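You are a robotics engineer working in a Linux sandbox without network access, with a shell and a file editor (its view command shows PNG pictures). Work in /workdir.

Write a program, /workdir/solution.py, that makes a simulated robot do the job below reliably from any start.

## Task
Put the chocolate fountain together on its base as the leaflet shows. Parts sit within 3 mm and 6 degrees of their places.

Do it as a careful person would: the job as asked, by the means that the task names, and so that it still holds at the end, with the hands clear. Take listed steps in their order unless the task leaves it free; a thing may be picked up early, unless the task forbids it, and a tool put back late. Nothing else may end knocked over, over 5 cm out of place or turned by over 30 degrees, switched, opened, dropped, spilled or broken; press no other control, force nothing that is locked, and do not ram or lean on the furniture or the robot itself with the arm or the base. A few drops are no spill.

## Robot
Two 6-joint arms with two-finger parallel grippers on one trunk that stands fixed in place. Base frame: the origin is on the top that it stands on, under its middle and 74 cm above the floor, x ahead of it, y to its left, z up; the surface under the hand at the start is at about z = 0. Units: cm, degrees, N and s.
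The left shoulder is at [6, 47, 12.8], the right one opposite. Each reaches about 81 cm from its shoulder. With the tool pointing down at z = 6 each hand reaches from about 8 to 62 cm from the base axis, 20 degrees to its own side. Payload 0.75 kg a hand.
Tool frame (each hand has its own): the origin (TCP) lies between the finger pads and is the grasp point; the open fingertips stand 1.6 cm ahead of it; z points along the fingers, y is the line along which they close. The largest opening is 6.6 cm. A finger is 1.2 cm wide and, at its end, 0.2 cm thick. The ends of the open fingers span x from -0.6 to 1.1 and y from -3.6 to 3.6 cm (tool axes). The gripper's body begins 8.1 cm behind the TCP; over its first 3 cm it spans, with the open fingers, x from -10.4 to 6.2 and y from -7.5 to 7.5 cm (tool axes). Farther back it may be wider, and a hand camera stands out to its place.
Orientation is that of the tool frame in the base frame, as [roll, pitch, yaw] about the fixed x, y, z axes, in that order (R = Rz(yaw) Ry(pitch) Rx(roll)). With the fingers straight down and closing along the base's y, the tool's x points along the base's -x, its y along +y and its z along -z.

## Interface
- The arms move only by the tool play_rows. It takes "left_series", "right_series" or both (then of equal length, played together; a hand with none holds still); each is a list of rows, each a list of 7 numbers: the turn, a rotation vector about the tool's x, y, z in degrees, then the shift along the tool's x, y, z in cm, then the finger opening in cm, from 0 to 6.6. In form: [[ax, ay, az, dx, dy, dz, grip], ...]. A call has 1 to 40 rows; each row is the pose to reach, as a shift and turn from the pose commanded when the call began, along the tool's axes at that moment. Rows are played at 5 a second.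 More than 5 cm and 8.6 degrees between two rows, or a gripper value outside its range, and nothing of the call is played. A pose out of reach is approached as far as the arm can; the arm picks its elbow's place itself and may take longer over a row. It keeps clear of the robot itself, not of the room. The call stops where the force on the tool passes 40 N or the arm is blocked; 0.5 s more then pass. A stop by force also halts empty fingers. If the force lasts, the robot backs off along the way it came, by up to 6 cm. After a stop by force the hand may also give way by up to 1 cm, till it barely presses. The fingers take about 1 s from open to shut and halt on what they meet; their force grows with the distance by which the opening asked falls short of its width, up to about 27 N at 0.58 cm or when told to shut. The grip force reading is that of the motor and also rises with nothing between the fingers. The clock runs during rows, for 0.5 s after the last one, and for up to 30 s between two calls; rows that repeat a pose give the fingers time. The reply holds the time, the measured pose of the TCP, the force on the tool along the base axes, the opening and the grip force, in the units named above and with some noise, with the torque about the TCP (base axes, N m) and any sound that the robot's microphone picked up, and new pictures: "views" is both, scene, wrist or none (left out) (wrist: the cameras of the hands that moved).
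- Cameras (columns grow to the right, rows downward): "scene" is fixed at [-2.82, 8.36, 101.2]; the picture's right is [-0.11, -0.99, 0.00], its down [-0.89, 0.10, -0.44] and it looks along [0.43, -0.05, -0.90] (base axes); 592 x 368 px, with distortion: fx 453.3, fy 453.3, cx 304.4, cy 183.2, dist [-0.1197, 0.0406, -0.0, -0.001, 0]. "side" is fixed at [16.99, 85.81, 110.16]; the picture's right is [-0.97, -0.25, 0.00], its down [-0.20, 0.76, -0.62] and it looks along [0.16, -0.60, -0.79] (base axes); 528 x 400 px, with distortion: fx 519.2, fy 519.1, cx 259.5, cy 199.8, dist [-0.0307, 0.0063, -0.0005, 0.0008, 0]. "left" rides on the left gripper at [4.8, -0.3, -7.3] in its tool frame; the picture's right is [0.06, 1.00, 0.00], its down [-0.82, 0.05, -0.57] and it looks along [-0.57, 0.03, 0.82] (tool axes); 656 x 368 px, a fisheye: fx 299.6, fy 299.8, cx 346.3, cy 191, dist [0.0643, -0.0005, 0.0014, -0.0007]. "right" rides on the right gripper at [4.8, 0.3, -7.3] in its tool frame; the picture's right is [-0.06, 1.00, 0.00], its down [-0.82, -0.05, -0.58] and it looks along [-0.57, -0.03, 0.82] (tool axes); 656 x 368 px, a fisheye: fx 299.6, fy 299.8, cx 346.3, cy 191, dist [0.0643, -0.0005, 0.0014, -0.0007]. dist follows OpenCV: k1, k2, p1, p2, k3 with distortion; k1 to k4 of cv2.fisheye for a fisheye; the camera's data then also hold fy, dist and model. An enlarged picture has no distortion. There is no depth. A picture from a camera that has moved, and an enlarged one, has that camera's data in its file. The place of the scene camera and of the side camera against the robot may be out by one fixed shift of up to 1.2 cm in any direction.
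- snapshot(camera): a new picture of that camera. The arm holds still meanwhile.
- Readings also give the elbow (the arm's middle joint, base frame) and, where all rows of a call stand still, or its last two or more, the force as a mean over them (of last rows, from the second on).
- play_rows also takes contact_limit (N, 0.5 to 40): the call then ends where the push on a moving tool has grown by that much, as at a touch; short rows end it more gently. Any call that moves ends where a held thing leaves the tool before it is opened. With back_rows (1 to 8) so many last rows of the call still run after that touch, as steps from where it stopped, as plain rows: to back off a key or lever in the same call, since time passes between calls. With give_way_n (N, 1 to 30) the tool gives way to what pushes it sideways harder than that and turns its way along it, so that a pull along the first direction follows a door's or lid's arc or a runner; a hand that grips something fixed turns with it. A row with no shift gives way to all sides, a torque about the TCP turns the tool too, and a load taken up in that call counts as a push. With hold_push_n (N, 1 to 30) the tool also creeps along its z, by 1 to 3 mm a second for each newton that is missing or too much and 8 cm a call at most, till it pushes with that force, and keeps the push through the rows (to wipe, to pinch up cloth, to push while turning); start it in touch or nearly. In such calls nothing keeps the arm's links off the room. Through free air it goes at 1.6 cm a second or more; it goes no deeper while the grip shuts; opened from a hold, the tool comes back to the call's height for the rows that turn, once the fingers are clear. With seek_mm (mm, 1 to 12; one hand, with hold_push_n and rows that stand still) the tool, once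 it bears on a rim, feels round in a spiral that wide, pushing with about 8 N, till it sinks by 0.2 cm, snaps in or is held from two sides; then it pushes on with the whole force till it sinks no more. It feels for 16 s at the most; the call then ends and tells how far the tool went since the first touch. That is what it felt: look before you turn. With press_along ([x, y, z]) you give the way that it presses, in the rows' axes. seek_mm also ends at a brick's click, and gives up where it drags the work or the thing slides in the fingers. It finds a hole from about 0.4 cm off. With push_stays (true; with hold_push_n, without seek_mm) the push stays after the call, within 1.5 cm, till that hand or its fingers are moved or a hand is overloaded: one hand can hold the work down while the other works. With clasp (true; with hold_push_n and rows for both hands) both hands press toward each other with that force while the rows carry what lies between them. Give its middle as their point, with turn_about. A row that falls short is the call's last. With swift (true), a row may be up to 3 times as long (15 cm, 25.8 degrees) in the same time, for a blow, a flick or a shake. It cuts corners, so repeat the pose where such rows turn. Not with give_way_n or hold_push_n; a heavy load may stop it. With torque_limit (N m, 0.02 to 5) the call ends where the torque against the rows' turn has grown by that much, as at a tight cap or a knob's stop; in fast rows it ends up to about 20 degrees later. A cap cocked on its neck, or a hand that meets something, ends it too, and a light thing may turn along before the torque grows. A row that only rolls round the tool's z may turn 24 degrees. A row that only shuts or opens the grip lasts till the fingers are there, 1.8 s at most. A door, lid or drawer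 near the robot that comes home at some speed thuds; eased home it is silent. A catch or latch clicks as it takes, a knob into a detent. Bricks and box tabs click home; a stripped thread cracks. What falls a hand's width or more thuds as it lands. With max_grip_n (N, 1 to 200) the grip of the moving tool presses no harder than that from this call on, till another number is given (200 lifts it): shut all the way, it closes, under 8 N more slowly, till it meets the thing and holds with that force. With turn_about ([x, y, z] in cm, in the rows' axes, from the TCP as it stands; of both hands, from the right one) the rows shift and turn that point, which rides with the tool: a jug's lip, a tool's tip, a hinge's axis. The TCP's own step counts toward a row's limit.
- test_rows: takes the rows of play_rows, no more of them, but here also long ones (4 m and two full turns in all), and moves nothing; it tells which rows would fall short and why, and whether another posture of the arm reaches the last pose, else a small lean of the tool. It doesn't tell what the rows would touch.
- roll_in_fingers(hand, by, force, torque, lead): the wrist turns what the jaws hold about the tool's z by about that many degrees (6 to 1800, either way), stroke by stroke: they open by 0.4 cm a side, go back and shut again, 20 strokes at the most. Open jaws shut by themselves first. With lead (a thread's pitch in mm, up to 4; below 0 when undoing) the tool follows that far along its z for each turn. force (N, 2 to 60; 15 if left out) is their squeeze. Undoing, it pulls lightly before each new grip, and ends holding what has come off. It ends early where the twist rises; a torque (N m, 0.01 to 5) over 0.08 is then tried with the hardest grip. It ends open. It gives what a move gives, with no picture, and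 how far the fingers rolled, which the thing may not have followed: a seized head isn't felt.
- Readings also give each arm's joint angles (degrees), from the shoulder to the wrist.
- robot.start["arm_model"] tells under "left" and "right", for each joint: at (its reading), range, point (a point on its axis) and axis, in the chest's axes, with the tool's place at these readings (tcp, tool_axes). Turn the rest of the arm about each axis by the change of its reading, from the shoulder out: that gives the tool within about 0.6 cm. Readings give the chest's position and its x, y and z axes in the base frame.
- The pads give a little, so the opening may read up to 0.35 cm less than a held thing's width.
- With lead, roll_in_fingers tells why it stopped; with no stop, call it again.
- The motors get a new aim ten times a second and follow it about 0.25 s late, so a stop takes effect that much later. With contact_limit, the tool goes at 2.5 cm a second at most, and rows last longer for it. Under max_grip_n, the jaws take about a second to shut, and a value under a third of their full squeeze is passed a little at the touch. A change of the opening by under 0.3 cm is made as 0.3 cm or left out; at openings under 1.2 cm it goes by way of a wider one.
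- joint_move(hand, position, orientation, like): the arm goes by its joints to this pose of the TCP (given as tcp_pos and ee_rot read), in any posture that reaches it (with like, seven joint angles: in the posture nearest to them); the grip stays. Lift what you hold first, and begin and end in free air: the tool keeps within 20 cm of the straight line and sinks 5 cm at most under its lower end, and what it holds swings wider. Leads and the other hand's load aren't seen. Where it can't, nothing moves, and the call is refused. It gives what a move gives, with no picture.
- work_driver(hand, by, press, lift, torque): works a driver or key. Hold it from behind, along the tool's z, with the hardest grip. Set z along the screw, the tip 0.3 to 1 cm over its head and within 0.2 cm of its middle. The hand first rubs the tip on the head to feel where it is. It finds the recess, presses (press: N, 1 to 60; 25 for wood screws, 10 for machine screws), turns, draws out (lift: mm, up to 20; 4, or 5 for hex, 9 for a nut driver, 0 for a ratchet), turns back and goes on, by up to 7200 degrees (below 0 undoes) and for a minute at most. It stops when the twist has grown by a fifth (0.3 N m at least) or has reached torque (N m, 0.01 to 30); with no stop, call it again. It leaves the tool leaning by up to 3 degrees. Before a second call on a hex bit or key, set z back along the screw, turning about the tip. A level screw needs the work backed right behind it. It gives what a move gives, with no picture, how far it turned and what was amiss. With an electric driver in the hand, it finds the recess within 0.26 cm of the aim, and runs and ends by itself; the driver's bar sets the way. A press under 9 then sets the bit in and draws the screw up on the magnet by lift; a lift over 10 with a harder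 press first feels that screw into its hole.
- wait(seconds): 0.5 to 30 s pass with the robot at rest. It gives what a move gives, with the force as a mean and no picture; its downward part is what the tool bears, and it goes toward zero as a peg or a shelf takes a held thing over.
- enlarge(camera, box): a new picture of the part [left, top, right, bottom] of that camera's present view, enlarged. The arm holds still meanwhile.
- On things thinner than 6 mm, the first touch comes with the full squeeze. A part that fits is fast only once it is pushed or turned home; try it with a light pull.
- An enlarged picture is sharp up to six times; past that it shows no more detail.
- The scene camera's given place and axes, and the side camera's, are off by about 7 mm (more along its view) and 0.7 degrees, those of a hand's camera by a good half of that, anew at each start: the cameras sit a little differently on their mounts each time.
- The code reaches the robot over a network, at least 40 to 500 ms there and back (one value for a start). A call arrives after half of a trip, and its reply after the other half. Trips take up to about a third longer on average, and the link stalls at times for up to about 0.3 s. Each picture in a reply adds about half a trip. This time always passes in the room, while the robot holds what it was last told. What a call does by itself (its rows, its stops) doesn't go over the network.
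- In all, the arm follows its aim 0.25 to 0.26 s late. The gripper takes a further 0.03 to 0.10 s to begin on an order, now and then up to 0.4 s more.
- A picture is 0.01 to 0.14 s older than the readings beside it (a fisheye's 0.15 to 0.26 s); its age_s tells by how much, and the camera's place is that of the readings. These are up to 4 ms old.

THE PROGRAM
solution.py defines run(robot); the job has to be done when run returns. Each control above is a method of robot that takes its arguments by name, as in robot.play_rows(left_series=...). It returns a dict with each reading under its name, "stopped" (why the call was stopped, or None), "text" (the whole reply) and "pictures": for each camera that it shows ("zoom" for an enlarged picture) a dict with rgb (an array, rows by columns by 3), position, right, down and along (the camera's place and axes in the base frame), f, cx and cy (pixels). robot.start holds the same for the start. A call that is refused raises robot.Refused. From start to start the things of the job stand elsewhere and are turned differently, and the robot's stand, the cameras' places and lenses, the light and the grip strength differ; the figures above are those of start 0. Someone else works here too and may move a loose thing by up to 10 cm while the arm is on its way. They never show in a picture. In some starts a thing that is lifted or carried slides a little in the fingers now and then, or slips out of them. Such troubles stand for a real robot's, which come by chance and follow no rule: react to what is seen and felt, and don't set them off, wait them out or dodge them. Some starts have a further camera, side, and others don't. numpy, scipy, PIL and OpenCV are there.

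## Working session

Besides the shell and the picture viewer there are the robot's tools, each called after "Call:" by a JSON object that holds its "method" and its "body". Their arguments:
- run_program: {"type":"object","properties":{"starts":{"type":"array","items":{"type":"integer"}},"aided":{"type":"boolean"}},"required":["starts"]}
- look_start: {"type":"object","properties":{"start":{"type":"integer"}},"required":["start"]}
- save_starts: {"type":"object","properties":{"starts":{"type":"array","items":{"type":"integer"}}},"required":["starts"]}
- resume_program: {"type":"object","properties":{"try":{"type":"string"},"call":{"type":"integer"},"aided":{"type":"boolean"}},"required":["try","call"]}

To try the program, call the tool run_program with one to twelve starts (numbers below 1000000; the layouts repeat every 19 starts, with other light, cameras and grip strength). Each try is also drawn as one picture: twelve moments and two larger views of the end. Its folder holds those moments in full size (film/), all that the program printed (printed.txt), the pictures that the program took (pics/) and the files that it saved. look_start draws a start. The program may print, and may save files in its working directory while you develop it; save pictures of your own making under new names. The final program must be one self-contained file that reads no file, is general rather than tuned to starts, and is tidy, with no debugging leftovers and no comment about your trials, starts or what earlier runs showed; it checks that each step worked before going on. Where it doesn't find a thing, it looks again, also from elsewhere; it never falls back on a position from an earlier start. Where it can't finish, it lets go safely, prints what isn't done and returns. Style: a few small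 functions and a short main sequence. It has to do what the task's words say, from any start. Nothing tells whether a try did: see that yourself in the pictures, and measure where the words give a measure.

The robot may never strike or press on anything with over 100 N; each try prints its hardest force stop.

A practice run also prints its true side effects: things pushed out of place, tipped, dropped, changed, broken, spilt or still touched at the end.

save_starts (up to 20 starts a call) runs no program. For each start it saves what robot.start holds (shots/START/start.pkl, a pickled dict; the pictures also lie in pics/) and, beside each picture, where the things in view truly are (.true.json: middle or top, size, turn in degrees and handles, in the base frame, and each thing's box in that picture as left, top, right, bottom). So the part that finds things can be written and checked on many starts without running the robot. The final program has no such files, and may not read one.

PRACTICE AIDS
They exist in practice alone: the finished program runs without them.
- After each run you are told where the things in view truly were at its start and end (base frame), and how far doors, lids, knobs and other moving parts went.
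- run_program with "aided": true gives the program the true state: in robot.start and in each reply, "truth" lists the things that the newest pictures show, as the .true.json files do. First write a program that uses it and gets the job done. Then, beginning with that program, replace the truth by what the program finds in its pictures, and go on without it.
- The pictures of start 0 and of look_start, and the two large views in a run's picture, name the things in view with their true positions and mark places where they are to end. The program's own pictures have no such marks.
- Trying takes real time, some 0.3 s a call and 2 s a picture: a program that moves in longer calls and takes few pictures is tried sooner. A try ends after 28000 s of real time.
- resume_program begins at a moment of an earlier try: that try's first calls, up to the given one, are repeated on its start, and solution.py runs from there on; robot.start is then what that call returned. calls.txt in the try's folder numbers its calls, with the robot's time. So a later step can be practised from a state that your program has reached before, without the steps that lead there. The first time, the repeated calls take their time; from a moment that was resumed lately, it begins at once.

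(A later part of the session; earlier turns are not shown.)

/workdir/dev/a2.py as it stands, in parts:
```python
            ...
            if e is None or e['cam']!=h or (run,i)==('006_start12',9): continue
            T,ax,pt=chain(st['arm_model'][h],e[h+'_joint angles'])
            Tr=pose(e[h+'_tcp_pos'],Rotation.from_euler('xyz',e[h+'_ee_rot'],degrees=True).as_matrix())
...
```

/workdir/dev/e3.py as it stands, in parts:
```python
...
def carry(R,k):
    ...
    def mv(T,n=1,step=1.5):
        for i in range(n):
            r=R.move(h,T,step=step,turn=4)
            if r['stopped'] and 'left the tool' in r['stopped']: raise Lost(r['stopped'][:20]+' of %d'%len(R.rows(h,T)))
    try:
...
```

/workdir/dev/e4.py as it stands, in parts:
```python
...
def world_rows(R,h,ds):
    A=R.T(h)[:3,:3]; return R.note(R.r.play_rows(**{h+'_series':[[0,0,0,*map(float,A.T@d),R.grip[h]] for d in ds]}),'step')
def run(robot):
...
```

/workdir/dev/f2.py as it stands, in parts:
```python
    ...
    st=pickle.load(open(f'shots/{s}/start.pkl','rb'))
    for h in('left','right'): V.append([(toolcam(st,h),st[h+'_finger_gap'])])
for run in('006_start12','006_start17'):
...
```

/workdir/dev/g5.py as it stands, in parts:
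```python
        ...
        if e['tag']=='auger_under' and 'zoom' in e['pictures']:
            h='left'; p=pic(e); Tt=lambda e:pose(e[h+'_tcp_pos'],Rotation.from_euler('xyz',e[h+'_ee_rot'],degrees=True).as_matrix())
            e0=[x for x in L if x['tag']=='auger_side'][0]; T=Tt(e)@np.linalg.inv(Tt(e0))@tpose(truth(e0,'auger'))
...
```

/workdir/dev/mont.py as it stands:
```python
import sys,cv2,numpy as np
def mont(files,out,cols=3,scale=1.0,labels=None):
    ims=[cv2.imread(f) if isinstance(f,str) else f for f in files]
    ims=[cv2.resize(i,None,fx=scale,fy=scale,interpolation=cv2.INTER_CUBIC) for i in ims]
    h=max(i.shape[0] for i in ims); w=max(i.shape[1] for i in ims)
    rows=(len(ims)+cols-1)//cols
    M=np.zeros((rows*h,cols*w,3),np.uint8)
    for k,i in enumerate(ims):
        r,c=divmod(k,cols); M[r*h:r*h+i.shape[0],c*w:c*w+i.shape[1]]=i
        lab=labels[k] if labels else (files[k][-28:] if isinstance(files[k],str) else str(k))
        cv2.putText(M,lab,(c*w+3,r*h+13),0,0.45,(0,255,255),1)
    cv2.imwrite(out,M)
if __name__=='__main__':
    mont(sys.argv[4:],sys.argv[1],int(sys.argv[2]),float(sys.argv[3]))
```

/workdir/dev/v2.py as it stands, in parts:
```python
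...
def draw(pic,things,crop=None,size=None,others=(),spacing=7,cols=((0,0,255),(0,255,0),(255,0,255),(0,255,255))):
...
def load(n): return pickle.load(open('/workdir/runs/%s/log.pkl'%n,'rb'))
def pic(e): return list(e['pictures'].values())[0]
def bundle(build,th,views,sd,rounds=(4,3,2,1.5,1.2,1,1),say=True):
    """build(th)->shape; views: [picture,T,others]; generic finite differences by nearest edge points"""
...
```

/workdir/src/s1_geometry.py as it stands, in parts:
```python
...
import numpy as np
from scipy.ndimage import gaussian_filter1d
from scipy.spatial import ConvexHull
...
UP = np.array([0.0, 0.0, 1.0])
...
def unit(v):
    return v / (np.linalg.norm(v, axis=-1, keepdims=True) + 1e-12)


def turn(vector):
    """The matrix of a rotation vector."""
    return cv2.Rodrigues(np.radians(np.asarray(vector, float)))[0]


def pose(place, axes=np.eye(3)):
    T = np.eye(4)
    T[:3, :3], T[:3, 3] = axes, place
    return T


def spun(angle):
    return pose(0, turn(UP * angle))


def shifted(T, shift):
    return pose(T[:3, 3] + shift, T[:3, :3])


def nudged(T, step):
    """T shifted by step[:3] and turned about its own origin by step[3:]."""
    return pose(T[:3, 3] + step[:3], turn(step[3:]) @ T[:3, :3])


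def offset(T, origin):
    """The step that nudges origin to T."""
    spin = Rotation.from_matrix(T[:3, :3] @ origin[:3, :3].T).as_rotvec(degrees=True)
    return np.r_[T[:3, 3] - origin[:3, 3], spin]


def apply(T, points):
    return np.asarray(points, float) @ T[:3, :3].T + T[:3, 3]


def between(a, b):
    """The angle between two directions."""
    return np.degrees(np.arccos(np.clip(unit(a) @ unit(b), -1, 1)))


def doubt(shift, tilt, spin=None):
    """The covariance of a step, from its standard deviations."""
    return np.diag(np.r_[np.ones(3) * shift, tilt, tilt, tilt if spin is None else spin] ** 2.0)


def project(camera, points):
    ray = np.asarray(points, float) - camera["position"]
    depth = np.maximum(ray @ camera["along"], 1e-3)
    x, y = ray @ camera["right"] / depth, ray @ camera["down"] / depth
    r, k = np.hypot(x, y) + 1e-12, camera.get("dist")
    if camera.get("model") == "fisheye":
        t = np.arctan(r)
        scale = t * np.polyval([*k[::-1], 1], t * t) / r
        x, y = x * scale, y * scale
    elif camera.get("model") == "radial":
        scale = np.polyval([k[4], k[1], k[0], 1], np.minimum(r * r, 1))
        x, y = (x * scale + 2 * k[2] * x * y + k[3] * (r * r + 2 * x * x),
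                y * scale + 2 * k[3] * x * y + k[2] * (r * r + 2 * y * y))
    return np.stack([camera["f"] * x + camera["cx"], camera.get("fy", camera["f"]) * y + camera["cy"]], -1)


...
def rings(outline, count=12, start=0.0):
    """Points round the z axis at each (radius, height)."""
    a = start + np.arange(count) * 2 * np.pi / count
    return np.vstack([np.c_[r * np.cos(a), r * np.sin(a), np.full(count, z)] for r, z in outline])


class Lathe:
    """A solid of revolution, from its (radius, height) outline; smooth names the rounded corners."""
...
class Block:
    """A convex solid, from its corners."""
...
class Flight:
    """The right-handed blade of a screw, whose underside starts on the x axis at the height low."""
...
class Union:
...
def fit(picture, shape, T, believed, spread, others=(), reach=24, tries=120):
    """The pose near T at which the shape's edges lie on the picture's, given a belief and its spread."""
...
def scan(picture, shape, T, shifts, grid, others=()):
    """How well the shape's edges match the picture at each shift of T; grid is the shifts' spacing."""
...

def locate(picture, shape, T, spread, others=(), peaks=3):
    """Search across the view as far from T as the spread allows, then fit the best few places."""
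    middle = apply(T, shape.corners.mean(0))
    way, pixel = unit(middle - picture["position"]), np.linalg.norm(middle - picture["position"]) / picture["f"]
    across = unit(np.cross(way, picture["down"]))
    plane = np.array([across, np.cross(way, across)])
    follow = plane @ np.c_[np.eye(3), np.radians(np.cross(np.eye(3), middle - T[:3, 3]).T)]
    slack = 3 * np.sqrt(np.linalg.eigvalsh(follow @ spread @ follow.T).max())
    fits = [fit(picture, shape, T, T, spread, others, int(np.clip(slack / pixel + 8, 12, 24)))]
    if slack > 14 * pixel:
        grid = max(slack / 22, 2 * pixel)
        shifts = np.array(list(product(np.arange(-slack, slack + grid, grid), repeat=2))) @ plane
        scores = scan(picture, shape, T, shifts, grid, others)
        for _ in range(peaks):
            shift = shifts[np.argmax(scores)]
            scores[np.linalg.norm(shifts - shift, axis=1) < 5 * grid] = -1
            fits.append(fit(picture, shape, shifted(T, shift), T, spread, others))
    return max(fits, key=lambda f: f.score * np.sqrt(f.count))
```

View /workdir/view/c2_i.png

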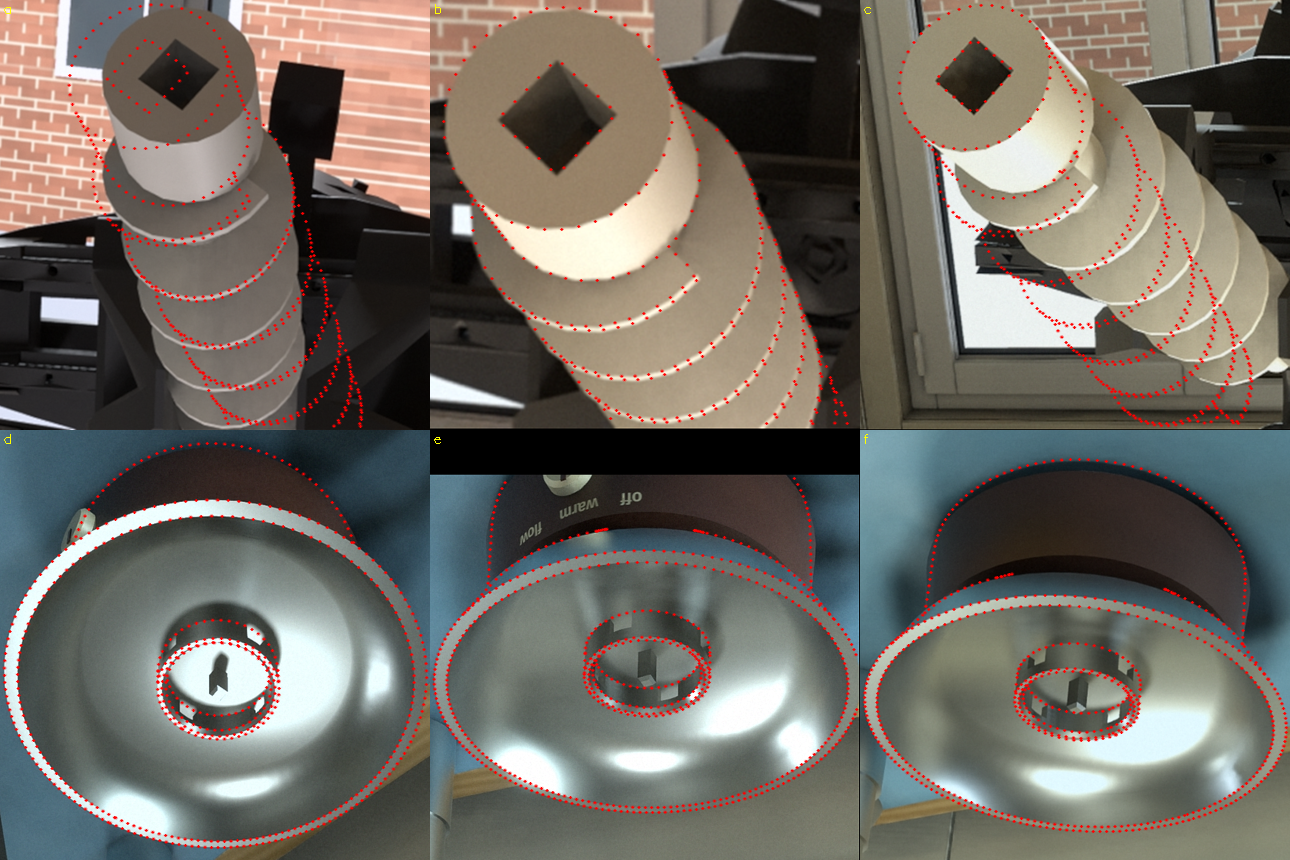

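```bash
cd /workdir/dev; cat > g6.py <<'E'
from v2 import *
th0,C=pickle.load(open('/tmp/col.pkl','rb'))
def build(t):
    ro,zc,rc,ri,ci,side,top,cs,ch=t; zf=5.0
    pin=Block(rings([(side/2**.5,zf),(side/2**.5,top-ch),((side-2*cs)/2**.5,top)],4,np.pi/4))
    return Union(Lathe([(0,4),(5,4),(5,zf),(ro,zf),(ro,zc),(rc,zc),(ri,zc-ci),(ri,zf),(0,zf)],smooth=(1,2)),pin)
th=[2.67,6.2,2.49,2.33,.18,.6,6.3,.12,.15]; B=build(th); W=[]
for p,T,y in C:
    T=T@spun(offset(spun(y),T)[5]); T=fit(p,B,T,T,doubt(.1,.3,2),reach=12).T; W.append([p,T,[]])
th,Ts=bundle(build,th,W,[.001,.05,.05,.03,.05,.05,.15,.05,.05],(4,3,2,1.5,1,1))
print([round(float(offset(T,spun(c[2]))[5]),1) for T,c in zip(Ts,C)])
B=build(th)
ims=[]
for (p,_,_),T in list(zip(W,Ts))[::2][:10]:
    u=project(p,apply(T,[0,0,5.8])).astype(int); im=draw(p,[(B,T)],spacing=6); ims.append(im[max(u[1]-65,0):u[1]+65,max(u[0]-65,0):u[0]+65])
mont(ims,'/workdir/view/c2_j.png',5,2,labels=list('abcdefghij'))
E
python3 g6.py
```

```text
4 [2.67  6.215 2.481 2.325 0.229 0.593 6.419 0.083 0.172]
3 [2.67  6.203 2.483 2.321 0.218 0.595 6.417 0.089 0.181]
2 [2.67  6.194 2.485 2.32  0.211 0.598 6.407 0.096 0.171]
1.5 [2.67  6.191 2.485 2.319 0.207 0.599 6.398 0.1   0.16 ]
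1 [2.67  6.189 2.486 2.319 0.204 0.6   6.39  0.103 0.151]
1 [2.67  6.189 2.486 2.319 0.203 0.6   6.39  0.103 0.151]
sd [0.001 0.002 0.001 0.001 0.002 0.002 0.004 0.002 0.005]
[1.7, 1.6, 2.1, 1.5, -5.4, -5.7, -4.7, -2.5, -2.5, -2.1, -3.1, -2.5, 1.1, 0.8, 1.3, 2.0, 1.0]
```

View /workdir/view/c2_j.png

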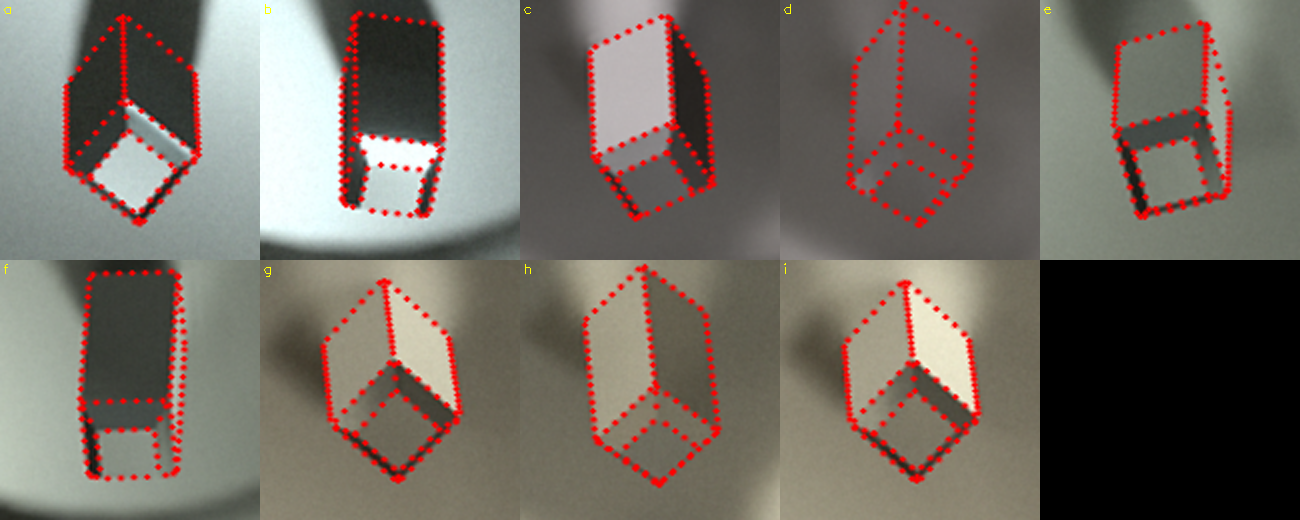

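```bash
cd /workdir
cd dev; python3 - <<'E'
from v2 import *
L=load('003_start1')
for e in L:
    if e.get('box') and e['cam']=='scene': b=np.round(e['box']); print(e['tag'],b[2:]-b[:2],pic(e)['rgb'].shape,round(pic(e)['f']/L[0]['pictures']['scene']['f'],2))
L=load('004_start2')
for e in L:
    if e.get('box'): b=np.round(e['box']); print(e['tag'],b[2:]-b[:2],pic(e)['rgb'].shape,round(pic(e)['f']/300,2))
S={}
for f in glob.glob('../shots/*/pics/*.true.json'):
    for t in json.load(open(f))['things']: S.setdefault(t['name'],set()).add(tuple(t.get('size',())))
for k,v in S.items(): print(k,list(v)[:3],len(v))
L=load('005_start17'); L2=load('004_start2')
ims=[pic(L[15])['rgb'],pic(L[43])['rgb']]+[pic(e)['rgb'] for e in L2 if e['tag'].endswith('side') and 'zoom' not in e['pictures']][:2]
mont([(255*(i[::-1,::-1,::-1]/255.)**.6).astype(np.uint8) for i in ims],'/workdir/view/c2_k.png',2,1,labels=list('abcd'))
E
```

```text
base [84. 88.] (373, 592, 3) 4.23
auger [35. 42.] (373, 592, 3) 8.82
tube [35. 56.] (373, 592, 3) 6.6
large [68. 66.] (373, 592, 3) 5.48
medium [51. 51.] (373, 592, 3) 7.07
small [41. 44.] (373, 592, 3) 8.29
guide [27. 27.] (373, 592, 3) 13.66
crown [35. 38.] (373, 592, 3) 9.72
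base [34. 36.] (373, 592, 3) 10.35
tube_side [ 95. 107.] (656, 656, 3) 3.51
tube_side [84. 40.] (656, 656, 3) 4.27
tube_side [ 85. 107.] (656, 656, 3) 3.64
tube_under [111. 123.] (656, 656, 3) 5.21
small_side [177. 140.] (656, 656, 3) 3.55
small_under [154. 182.] (656, 656, 3) 3.43
medium_side [195. 134.] (656, 656, 3) 3.22
medium_under [183. 226.] (656, 656, 3) 2.71
large_side [227. 143.] (656, 656, 3) 2.72
large_under [213. 277.] (656, 656, 3) 2.15
crown_side [145. 138.] (656, 656, 3) 4.38
crown_under [126. 143.] (656, 656, 3) 4.46
auger_side [ 37. 106.] (656, 656, 3) 5.29
auger_side [37. 61.] (656, 656, 3) 8.16
auger_side [38. 62.] (656, 656, 3) 8.16
auger_under [82. 90.] (656, 656, 3) 7.2
guide_side [108. 102.] (656, 656, 3) 5.96
guide_under [ 92. 103.] (656, 656, 3) 6.27
chocolate fountain base [(17.6, 17.6, 7.7)] 1
fountain auger [(2.4, 2.4, 15.8)] 1
fountain tube [(4.6, 4.6, 15.0)] 1
large fountain tier [(12.8, 12.8, 3.1)] 1
medium fountain tier [(10.4, 10.4, 3.1)] 1
small fountain tier [(8.0, 8.0, 3.1)] 1
auger guide [(3.2, 3.2, 1.8)] 1
fountain crown [(5.8, 5.8, 3.5)] 1
blue parts board [(78.0, 26.0, 2.3)] 1
fountain leaflet [(37.0, 19.3, 26.5)] 1
waffle iron lid [()] 1
waffle iron cord [()] 1
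waffle iron plug [(3.6, 4.0, 4.3)] 1
waffle iron [(21.6, 18.9, 7.2)] 1
soups book [(2.8, 13.0, 19.5)] 1
waffle iron dial [()] 1
bread at home book [(2.8, 13.0, 21.0)] 1
```

View /workdir/view/c2_k.png

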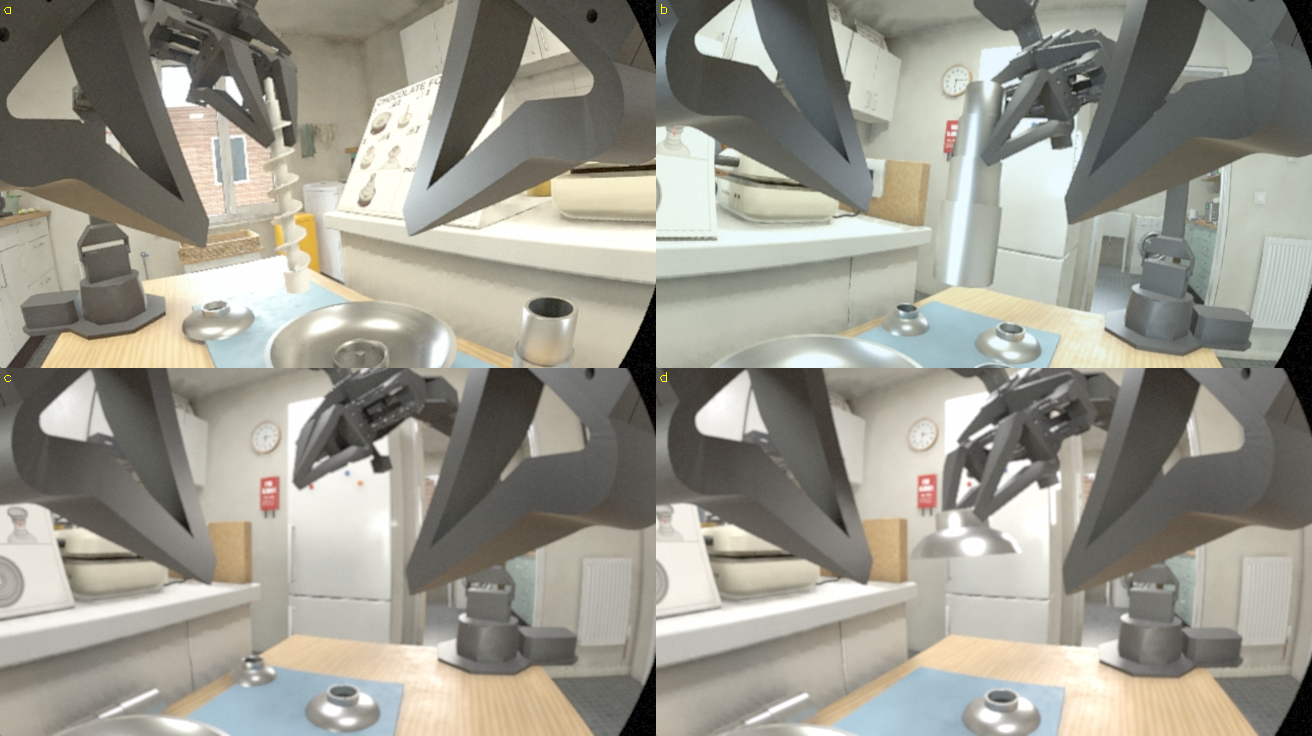

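```bash
cd /workdir; df -h . | tail -1; du -sh runs; python3 - <<'E'
s=open('src/s1_geometry.py').read()
a=s.index('def locate(')
s=s[:a]+'''def halved(picture):
    if "half" not in picture:
        half = {k: picture.get(k) for k in ("position", "right", "down", "along", "model", "dist")}
        half.update({k: picture[k] / 2 for k in ("f", "fy", "cx", "cy") if k in picture})
        picture["half"] = dict(half, rgb=cv2.pyrDown(picture["rgb"]))
    return picture["half"]


def peaks(picture, shape, poses, plane, slack, grid, others=()):
    """The poses, each shifted in the plane by up to slack, that match the picture best; best first."""
    shifts = np.array(list(product(np.arange(-slack, slack + grid, grid), repeat=2))) @ plane
    found = []
    for T in poses:
        scores = scan(picture, shape, T, shifts, grid, others)
        for _ in range(3):
            best = np.argmax(scores)
            found.append((scores[best], shifted(T, shifts[best])))
            scores[np.linalg.norm(shifts - shifts[best], axis=1) < 5 * grid] = -1
    return [T for _, T in sorted(found, key=lambda f: -f[0])]


def locate(picture, shape, T, spread, others=()):
    """Find a shape that is believed to be at T, from coarse to fine, as far off as the spread allows."""
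    ray = apply(T, shape.corners.mean(0)) - picture["position"]
    pixel = np.linalg.norm(ray) / picture["f"]
    across = unit(np.cross(ray, picture["down"]))
    plane = np.array([across, np.cross(unit(ray), across)])
    drawn = [nudged(T, s) for s in np.random.default_rng(0).multivariate_normal(np.zeros(6), spread, 24, method="eigh")]
    slack = 3 * np.std([apply(D, shape.corners) @ plane.T for D in drawn], 0).max()
    if slack < 14 * pixel:
        return fit(picture, shape, T, T, spread, others, int(slack / pixel) + 10)
    if np.sort(np.ptp(apply(T, shape.corners) @ plane.T, axis=0)) @ [0.7, 0.3] > 150 * pixel:
        coarse = locate(halved(picture), shape, T, spread, others)
        return fit(picture, shape, coarse.T, T, spread, others, 14)
    poses = [T] + [pose(T[:3, 3], D[:3, :3]) for D in drawn if np.trace(spread[3:, 3:]) > 25]
    starts = [T] + peaks(picture, shape, poses, plane, slack, max(slack / 22, 2 * pixel), others)[:4]
    return max((fit(picture, shape, S, T, spread, others, 16) for S in starts), key=lambda f: f.score * np.sqrt(f.count))
'''
open('src/s1_geometry.py','w').write(s)
E
cat > src/s2_models.py <<'E'


# ---------------------------------------------------------------- the fountain and the hands

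def tier(rim, outer, inner):
    half = (rim + outer) / 2
    return Lathe([(rim - 0.1, 0), (rim, 0), (rim - 0.3, 0.7), (half + 0.17, 1.45), (outer, 1.9), (outer, 3.1),
                  (inner, 3.1), (inner, 1.7), (outer, 1.7), (half, 1.33), (rim - 0.45, 0.62)], smooth=(2, 3, 9, 10))


SHAPES = {
    "base": Lathe([(0, 0), (6.9, 0), (6.9, 3.5), (6.5, 4.6), (7.65, 5.7), (8.8, 7.7), (8.3, 7.7), (7.2, 5.9), (5.5, 5),
                   (2.67, 5), (2.67, 6.2), (2.485, 6.2), (2.32, 6), (2.32, 5), (0, 5)], smooth=(2, 3, 4, 7, 8)),
    "pin": Block(rings([(0.424, 0), (0.424, 1.24), (0.28, 1.39)], 4, np.pi / 4)),
    "auger": Union(Lathe([(0, 0), (0.9, 0), (0.9, 1.6), (0.5, 1.6), (0.5, 14), (0.3, 14), (0.3, 15.8), (0, 15.8)]),
                   Flight(radius=1.2, root=0.5, low=1.67, pitch=2.0, turns=6, thickness=0.16)),
    "tube": Lathe([(1.47, 0), (2.22, 0), (2.3, 0.1), (2.3, 5.8), (2.05, 5.8), (2.05, 9), (1.815, 9), (1.815, 12.2),
                   (1.57, 12.2), (1.57, 14.92), (1.49, 15), (1.31, 15), (1.31, 0.15)]),
    "large": tier(6.4, 2.42, 2.13),
    "medium": tier(5.2, 2.19, 1.92),
    "small": tier(4.0, 1.975, 1.705),
    "guide": Lathe([(0.5, 0), (1.08, 0), (1.235, 0.15), (1.235, 0.7), (1.58, 0.7), (1.58, 1.72), (1.51, 1.8),
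                    (0.34, 1.8), (0.34, 0.14)]),
    "crown": Lathe([(1.72, 0), (1.97, 0), (1.97, 1.5), (2.9, 2.6), (2.9, 3.5), (2.675, 3.5), (2.675, 2.52),
                    (1.635, 1.41), (1.635, 0.075)]),
}

# In the leaflet's order. Each part goes onto another thing, along whose axis its foot passes the gates
# (heights where the way narrows) down to its seat. It is held at the height hold, where it is width
# wide, by a hand that leans within leans.
Part = namedtuple("Part", "onto gates seat hold width leans")
PARTS = {
    "auger": Part("pin", (1.4,), 0.0, 8.5, 2.4, (20, 60)),
    "tube": Part("base", (18.9, 6.2), 5.0, 7.6, 4.1, (40, 60)),
    "large": Part("tube", (13.3, 10.5, 7.3), 4.1, 2.95, 4.84, (35, 55)),
    "medium": Part("tube", (13.3, 10.5), 7.3, 2.95, 4.38, (30, 55)),
    "small": Part("tube", (13.3,), 10.5, 2.95, 3.95, (25, 55)),
    "guide": Part("tube", (15.8, 15.0), 14.3, 1.75, 3.16, (25, 55)),
    "crown": Part("tube", (16.1,), 13.6, 3.1, 5.8, (25, 55)),
}

HANDS = ("left", "right")
OPEN = 6.6
PAD = np.array([0.45, 0.0, 0.75])  # the middle of the finger pads, in the tool frame
FINGER = np.array([(0, -0.04, 1.42), (1.02, -0.04, 1.42), (0, 0.05, 1.42), (1.02, 0.05, 1.42),
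                   (-2.8, 0.68, -7), (2.8, 0.68, -7), (-2.7, 3.7, -7), (2.68, 3.7, -7)])
HAND_BALLS = np.array([(0.5, 3.5, 0.8, 0.8), (0.5, -3.5, 0.8, 0.8), (0.3, 4.2, -2, 1.7), (0.3, -4.2, -2, 1.7),
                       (0, 5, -6, 2.8), (0, -5, -6, 2.8), (0, 4.5, -10.5, 3.3), (0, -4.5, -10.5, 3.3),
                       (0, 0, -12, 3.8), (4.8, 0, -7.8, 1.6), (-7.8, 0, -10.8, 3.2), (0, 0, -16, 4), (0, 0, -20, 4.5)])
WRIST, UPPER_ARM, FOREARM = 20.0, 30.6, 30.0


def fingers(gap):
    return Union(*(Block((FINGER + [0, gap / 2, 0]) * [1, side, 1]) for side in (1, -1)))


def leaning(lean):
    """Tool axes that point down, leaned towards +x, with the hand's camera on the lower side."""
    return turn([0, -lean, 0]) @ np.diag([-1.0, 1.0, -1.0])


class Arm:
    """An arm's geometry, from the robot's own model of it."""

    def __init__(self, start, hand):
        model, chest = start["arm_model"][hand], pose(start["chest position"], np.transpose(start["chest axes"]))
        self.used = [j for j, axis in enumerate(model["axis"]) if any(axis)]
        self.rest = np.array(model["at"])[self.used]
        self.axes = unit(np.array(model["axis"])[self.used] @ chest[:3, :3].T)
        self.points = apply(chest, model["point"])[self.used]
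        self.tool = chest @ pose(model["tcp"], Rotation.from_matrix(np.transpose(model["tool_axes"])).as_matrix())
        self.shoulder = self.points[1]

    def reach(self, joints):
        """The tool's pose at these joint angles, and each joint's axis and point."""
        R, p, lines = np.eye(3), np.zeros(3), []
        for axis, point, angle in zip(self.axes, self.points, joints - self.rest):
            lines.append((R @ axis, R @ point + p))
            R = R @ turn(axis * angle)
            p = lines[-1][1] - R @ point
        return pose(p, R) @ self.tool, np.array(lines)

    def solve(self, goal, joints):
        """The joint angles near these that put the tool at the goal."""
        for _ in range(6):
            T, lines = self.reach(joints)
            J = np.c_[np.radians(np.cross(lines[:, 0], T[:3, 3] - lines[:, 1])), lines[:, 0]].T
            joints = joints + np.linalg.solve(J.T @ J + 1e-3 * np.eye(6), J.T @ offset(goal, T)).clip(-15, 15)
        return joints

    def strain(self, T):
        """How near the arm is to its limits with the tool at T: 0 at ease, over 1 hardly possible."""
        way = T[:3, 3] - WRIST * T[:3, 2] - self.shoulder
        length, side = np.linalg.norm(way), unit(np.cross(UP, way))
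        fold = np.arccos(min((length ** 2 + FOREARM ** 2 - UPPER_ARM ** 2) / (2 * length * FOREARM), 1))
        forearm = turn(side * np.degrees(fold)) @ unit(way)
        hinge, bend = unit(np.cross(forearm, T[:3, 2])), between(forearm, T[:3, 2])
        excess = ((length - 55) / 4, (20 - length) / 6, (40 - bend) / 25, (bend - 105) / 15,
                  (between(hinge, side) - 80) / 60, (between(hinge, T[:3, 1]) - 90) / 60)
        return np.sum(np.maximum(excess, 0) ** 2)
E
cat > src/s3_rig.py <<'E'


# ---------------------------------------------------------------- the robot and what it knows

class Trouble(Exception):
    """A step did not work."""


class Rig:
    """The robot with a Kalman filter over its errors and the things' poses, in blocks of six numbers."""
    JOINTS = np.diag(np.array([1.2, 0.5, 0.7, 2.5, 2.0, 3.0]) ** 2)
    PLAY = np.diag(np.array([0.08, 0.1, 0.1, 0.25, 0.25, 0.25]) ** 2)

    def __init__(self, robot):
        self.robot, self.now = robot, dict(robot.start)
        self.arms = {hand: Arm(robot.start, hand) for hand in HANDS}
        self.grip = dict.fromkeys(HANDS, OPEN)
        self.mounts = {hand: np.linalg.inv(self.read(hand)) for hand in HANDS}
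        spreads = dict.fromkeys(SHAPES, np.zeros((6, 6)))
        for camera in robot.start["pictures"]:
            spreads[camera + " camera"] = doubt(0.33, 0.3) if camera in HANDS else doubt(0.8, 0.6)
        for hand in HANDS:
            spreads[hand], spreads[hand + " play"] = self.JOINTS, self.PLAY
        self.at = {name: slice(6 * i, 6 * i + 6) for i, name in enumerate(spreads)}
        self.x, self.P = np.zeros(6 * len(spreads)), block_diag(*spreads.values())
        self.parent, self.anchor = {}, {}

    def call(self, name, **arguments):
        reply = getattr(self.robot, name)(**arguments)
        self.now.update(reply)
        return reply

    def read(self, hand):
        axes = Rotation.from_euler("xyz", self.now[hand + "_ee_rot"], degrees=True).as_matrix()
        return pose(self.now[hand + "_tcp_pos"], axes)

    def joints(self, hand, x):
        """An arm's joint angles as read, and their errors."""
        angles = np.array(self.now[hand + "_joint angles"])[self.arms[hand].used]
        return angles, x[self.at[hand]] + x[self.at[hand + " play"]]

    def gap(self, hand):
        return self.now[hand + "_finger_gap"]

    # -- beliefs

    def where(self, name, x=None):
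        """The true pose of a hand's tool or of a thing."""
        x = self.x if x is None else x
        if name in HANDS:
            (angles, errors), arm = self.joints(name, x), self.arms[name]
            return arm.reach(angles + errors)[0] @ np.linalg.inv(arm.reach(angles)[0]) @ self.read(name)
        if name is None:
            return np.eye(4)
        return self.where(self.parent[name], x) @ nudged(self.anchor[name], x[self.at[name]])

    def frame(self, camera, x=None):
        """From true places to those in the camera's pictures."""
        x = self.x if x is None else x
        place = self.robot.start["pictures"][camera]["position"]
        place = apply(self.mounts[camera], place) if camera in HANDS else place
        error = np.linalg.inv(nudged(pose(place), x[self.at[camera + " camera"]]) @ pose(-place))
        return self.read(camera) @ error @ np.linalg.inv(self.where(camera, x)) if camera in HANDS else error

    def put(self, name, parent, T, spread):
        """Believe anew that a thing is at T, riding on its parent (a hand, a thing or None)."""
        anchor, block = np.linalg.inv(self.where(parent)) @ T, self.at[name]
        self.parent[name], self.anchor[name] = parent, anchor
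        self.x[block], self.P[block], self.P[:, block] = 0, 0, 0
        self.loosen(name, spread)

    def loosen(self, name, spread):
        """Allow that a thing has moved on its parent by the spread, which is given in base axes."""
        axes = np.kron(np.eye(2), self.where(self.parent[name])[:3, :3])
        self.P[self.at[name], self.at[name]] += axes.T @ spread @ axes

    def forget(self, name):
        self.parent.pop(name, None)

    def solids(self, but=()):
        """The shape and true pose of each thing that is known, and of the fingers."""
        shapes = {**{name: SHAPES[name] for name in self.parent}, **{hand: fingers(self.gap(hand)) for hand in HANDS}}
        return {name: (shape, self.where(name)) for name, shape in shapes.items() if name not in but}

    def expect(self, camera, name):
        """Where a thing should be in the camera's pictures, and how that follows the filter's numbers."""
        T = self.frame(camera) @ self.where(name)
        used, H = [camera + " camera", camera, name], np.zeros((6, len(self.x)))
        while self.parent.get(used[-1]):
            used.append(self.parent[used[-1]])
        for block in {self.at[n].start for n in used + [f"{n} play" for n in used] if n in self.at}:
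            for i in range(block, block + 6):
                x = self.x + 0.01 * (np.arange(len(self.x)) == i)
                H[:, i] = offset(self.frame(camera, x) @ self.where(name, x), T) / 0.01
        return T, H

    def see(self, camera, picture, name):
        """Fit a thing in a picture and, if it is there, learn from that."""
        T, H = self.expect(camera, name)
        frame = self.frame(camera)
        solids = {n: (shape, frame @ S) for n, (shape, S) in self.solids().items()}
        shape = solids.pop(name)[0]
        ray = apply(T, shape.corners.mean(0)) - picture["position"]
        spread = H @ self.P @ H.T + doubt(0.015, 0.25, 1.0) + block_diag(np.outer(ray, ray) * 0.005 ** 2, np.zeros((3, 3)))
        found = locate(picture, shape, T, spread, list(solids.values()))
        step = offset(found.T, T)
        if found.score < 0.4 or step @ np.linalg.solve(spread, step) > 40:
            return False
        gain = self.P @ H.T
        self.x += gain @ np.linalg.solve(spread, step)
        self.P -= gain @ np.linalg.solve(np.eye(6) + found.information @ spread, found.information) @ gain.T
        self.P = (self.P + self.P.T) / 2
        return True

    # -- pictures

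    def picture(self, camera, points):
        """An enlarged picture of these true places, or None if they are out of view."""
        wide, frame = self.robot.start["pictures"][camera], self.frame(camera)
        if camera in HANDS:
            frame = np.linalg.inv(self.read(camera) @ self.mounts[camera]) @ frame
        size = np.array(wide["rgb"].shape[1::-1])
        pixels = project(wide, apply(frame, points))
        low, high = np.clip(pixels.min(0), 0, size), np.clip(pixels.max(0), 0, size)
        if (high - low).min() < 3:
            return None
        half = np.maximum(high - low, size / 6) / 2
        box = np.r_[np.maximum((low + high) / 2 - half, 0), np.minimum((low + high) / 2 + half, size)]
        return self.call("enlarge", camera=camera, box=box.round().astype(int).tolist())["pictures"]["zoom"]

    def look(self, camera, names, points=None):
        """Look at the points, or else at the first of the things; tells which of the things are there."""
        if points is None:
            T, H = self.expect(camera, names[0])
            slack = 0.4 + 2.5 * np.sqrt(np.diag(H @ self.P @ H.T)[:3].mean())
            corners = apply(self.where(names[0]), SHAPES[names[0]].corners)
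            points = np.vstack([corners + way for way in np.r_[np.eye(3), -np.eye(3)] * slack])
        picture = self.picture(camera, points)
        return [name for name in names if picture is not None and self.see(camera, picture, name)]

    # -- moves

    def play(self, hand, steps, **options):
        """Play steps of the tool, in its own axes; tells why they were stopped, if so."""
        before = self.joints(hand, self.x)[0]
        rows = [[*map(float, step[3:]), *map(float, step[:3]), self.grip[hand]] for step in steps]
        stopped = self.call("play_rows", **{hand + "_series": rows}, **options)["stopped"]
        kept, block = np.exp(-0.01 - abs(self.joints(hand, self.x)[0] - before) / 15), self.at[hand + " play"]
        self.x[block] *= kept
        self.P[block] *= kept[:, None]
        self.P[:, block] *= kept
        self.P[block, block] += self.PLAY * (1 - kept ** 2)
        if stopped and "left the tool" in stopped:
            raise Trouble("it slipped out of the fingers")
        return stopped

    def move(self, hand, goal, speed=3.0, **options):
        """Take the tool straight to a true pose, at about speed cm a row."""
        arm, (angles, errors) = self.arms[hand], self.joints(hand, self.x)
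        joints, back = angles + errors, np.linalg.inv(arm.reach(angles)[0])
        start = arm.reach(joints)[0]
        way = offset(start @ np.linalg.inv(self.where(hand)) @ goal, start)
        count = int(np.clip(np.ceil(max(np.linalg.norm(way[:3]) / speed, np.linalg.norm(way[3:]) / 5)), 1, 39))
        steps = []
        for u in np.arange(1, count + 1) / count:
            joints = arm.solve(nudged(start, way * (u - 0.04 * np.sin(2 * np.pi * u))), joints)
            steps.append(offset(back @ arm.reach(joints - errors)[0], np.eye(4)))
        return self.play(hand, steps + steps[-1:], **options)

    def settle(self, hand, goal, near=0.08, tries=5):
        """Correct the tool's pose till it is near the goal, since the arm trails its command."""
        for _ in range(tries):
            miss = offset(goal, self.where(hand))
            if np.linalg.norm(miss[:3]) < near and np.linalg.norm(miss[3:]) < 0.8:
                break
            self.move(hand, goal, speed=1.0)

    def set_grip(self, hand, opening):
        self.grip[hand] = opening
        self.play(hand, np.zeros((2, 6)))
E
sed -i 's/^from scipy.ndimage import gaussian_filter1d/from scipy.linalg import block_diag\nfrom scipy.ndimage import gaussian_filter1d/' src/s1_geometry.py
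```

```text
/dev/vda        252G  3.4G   78G   5% /
509M	runs
```

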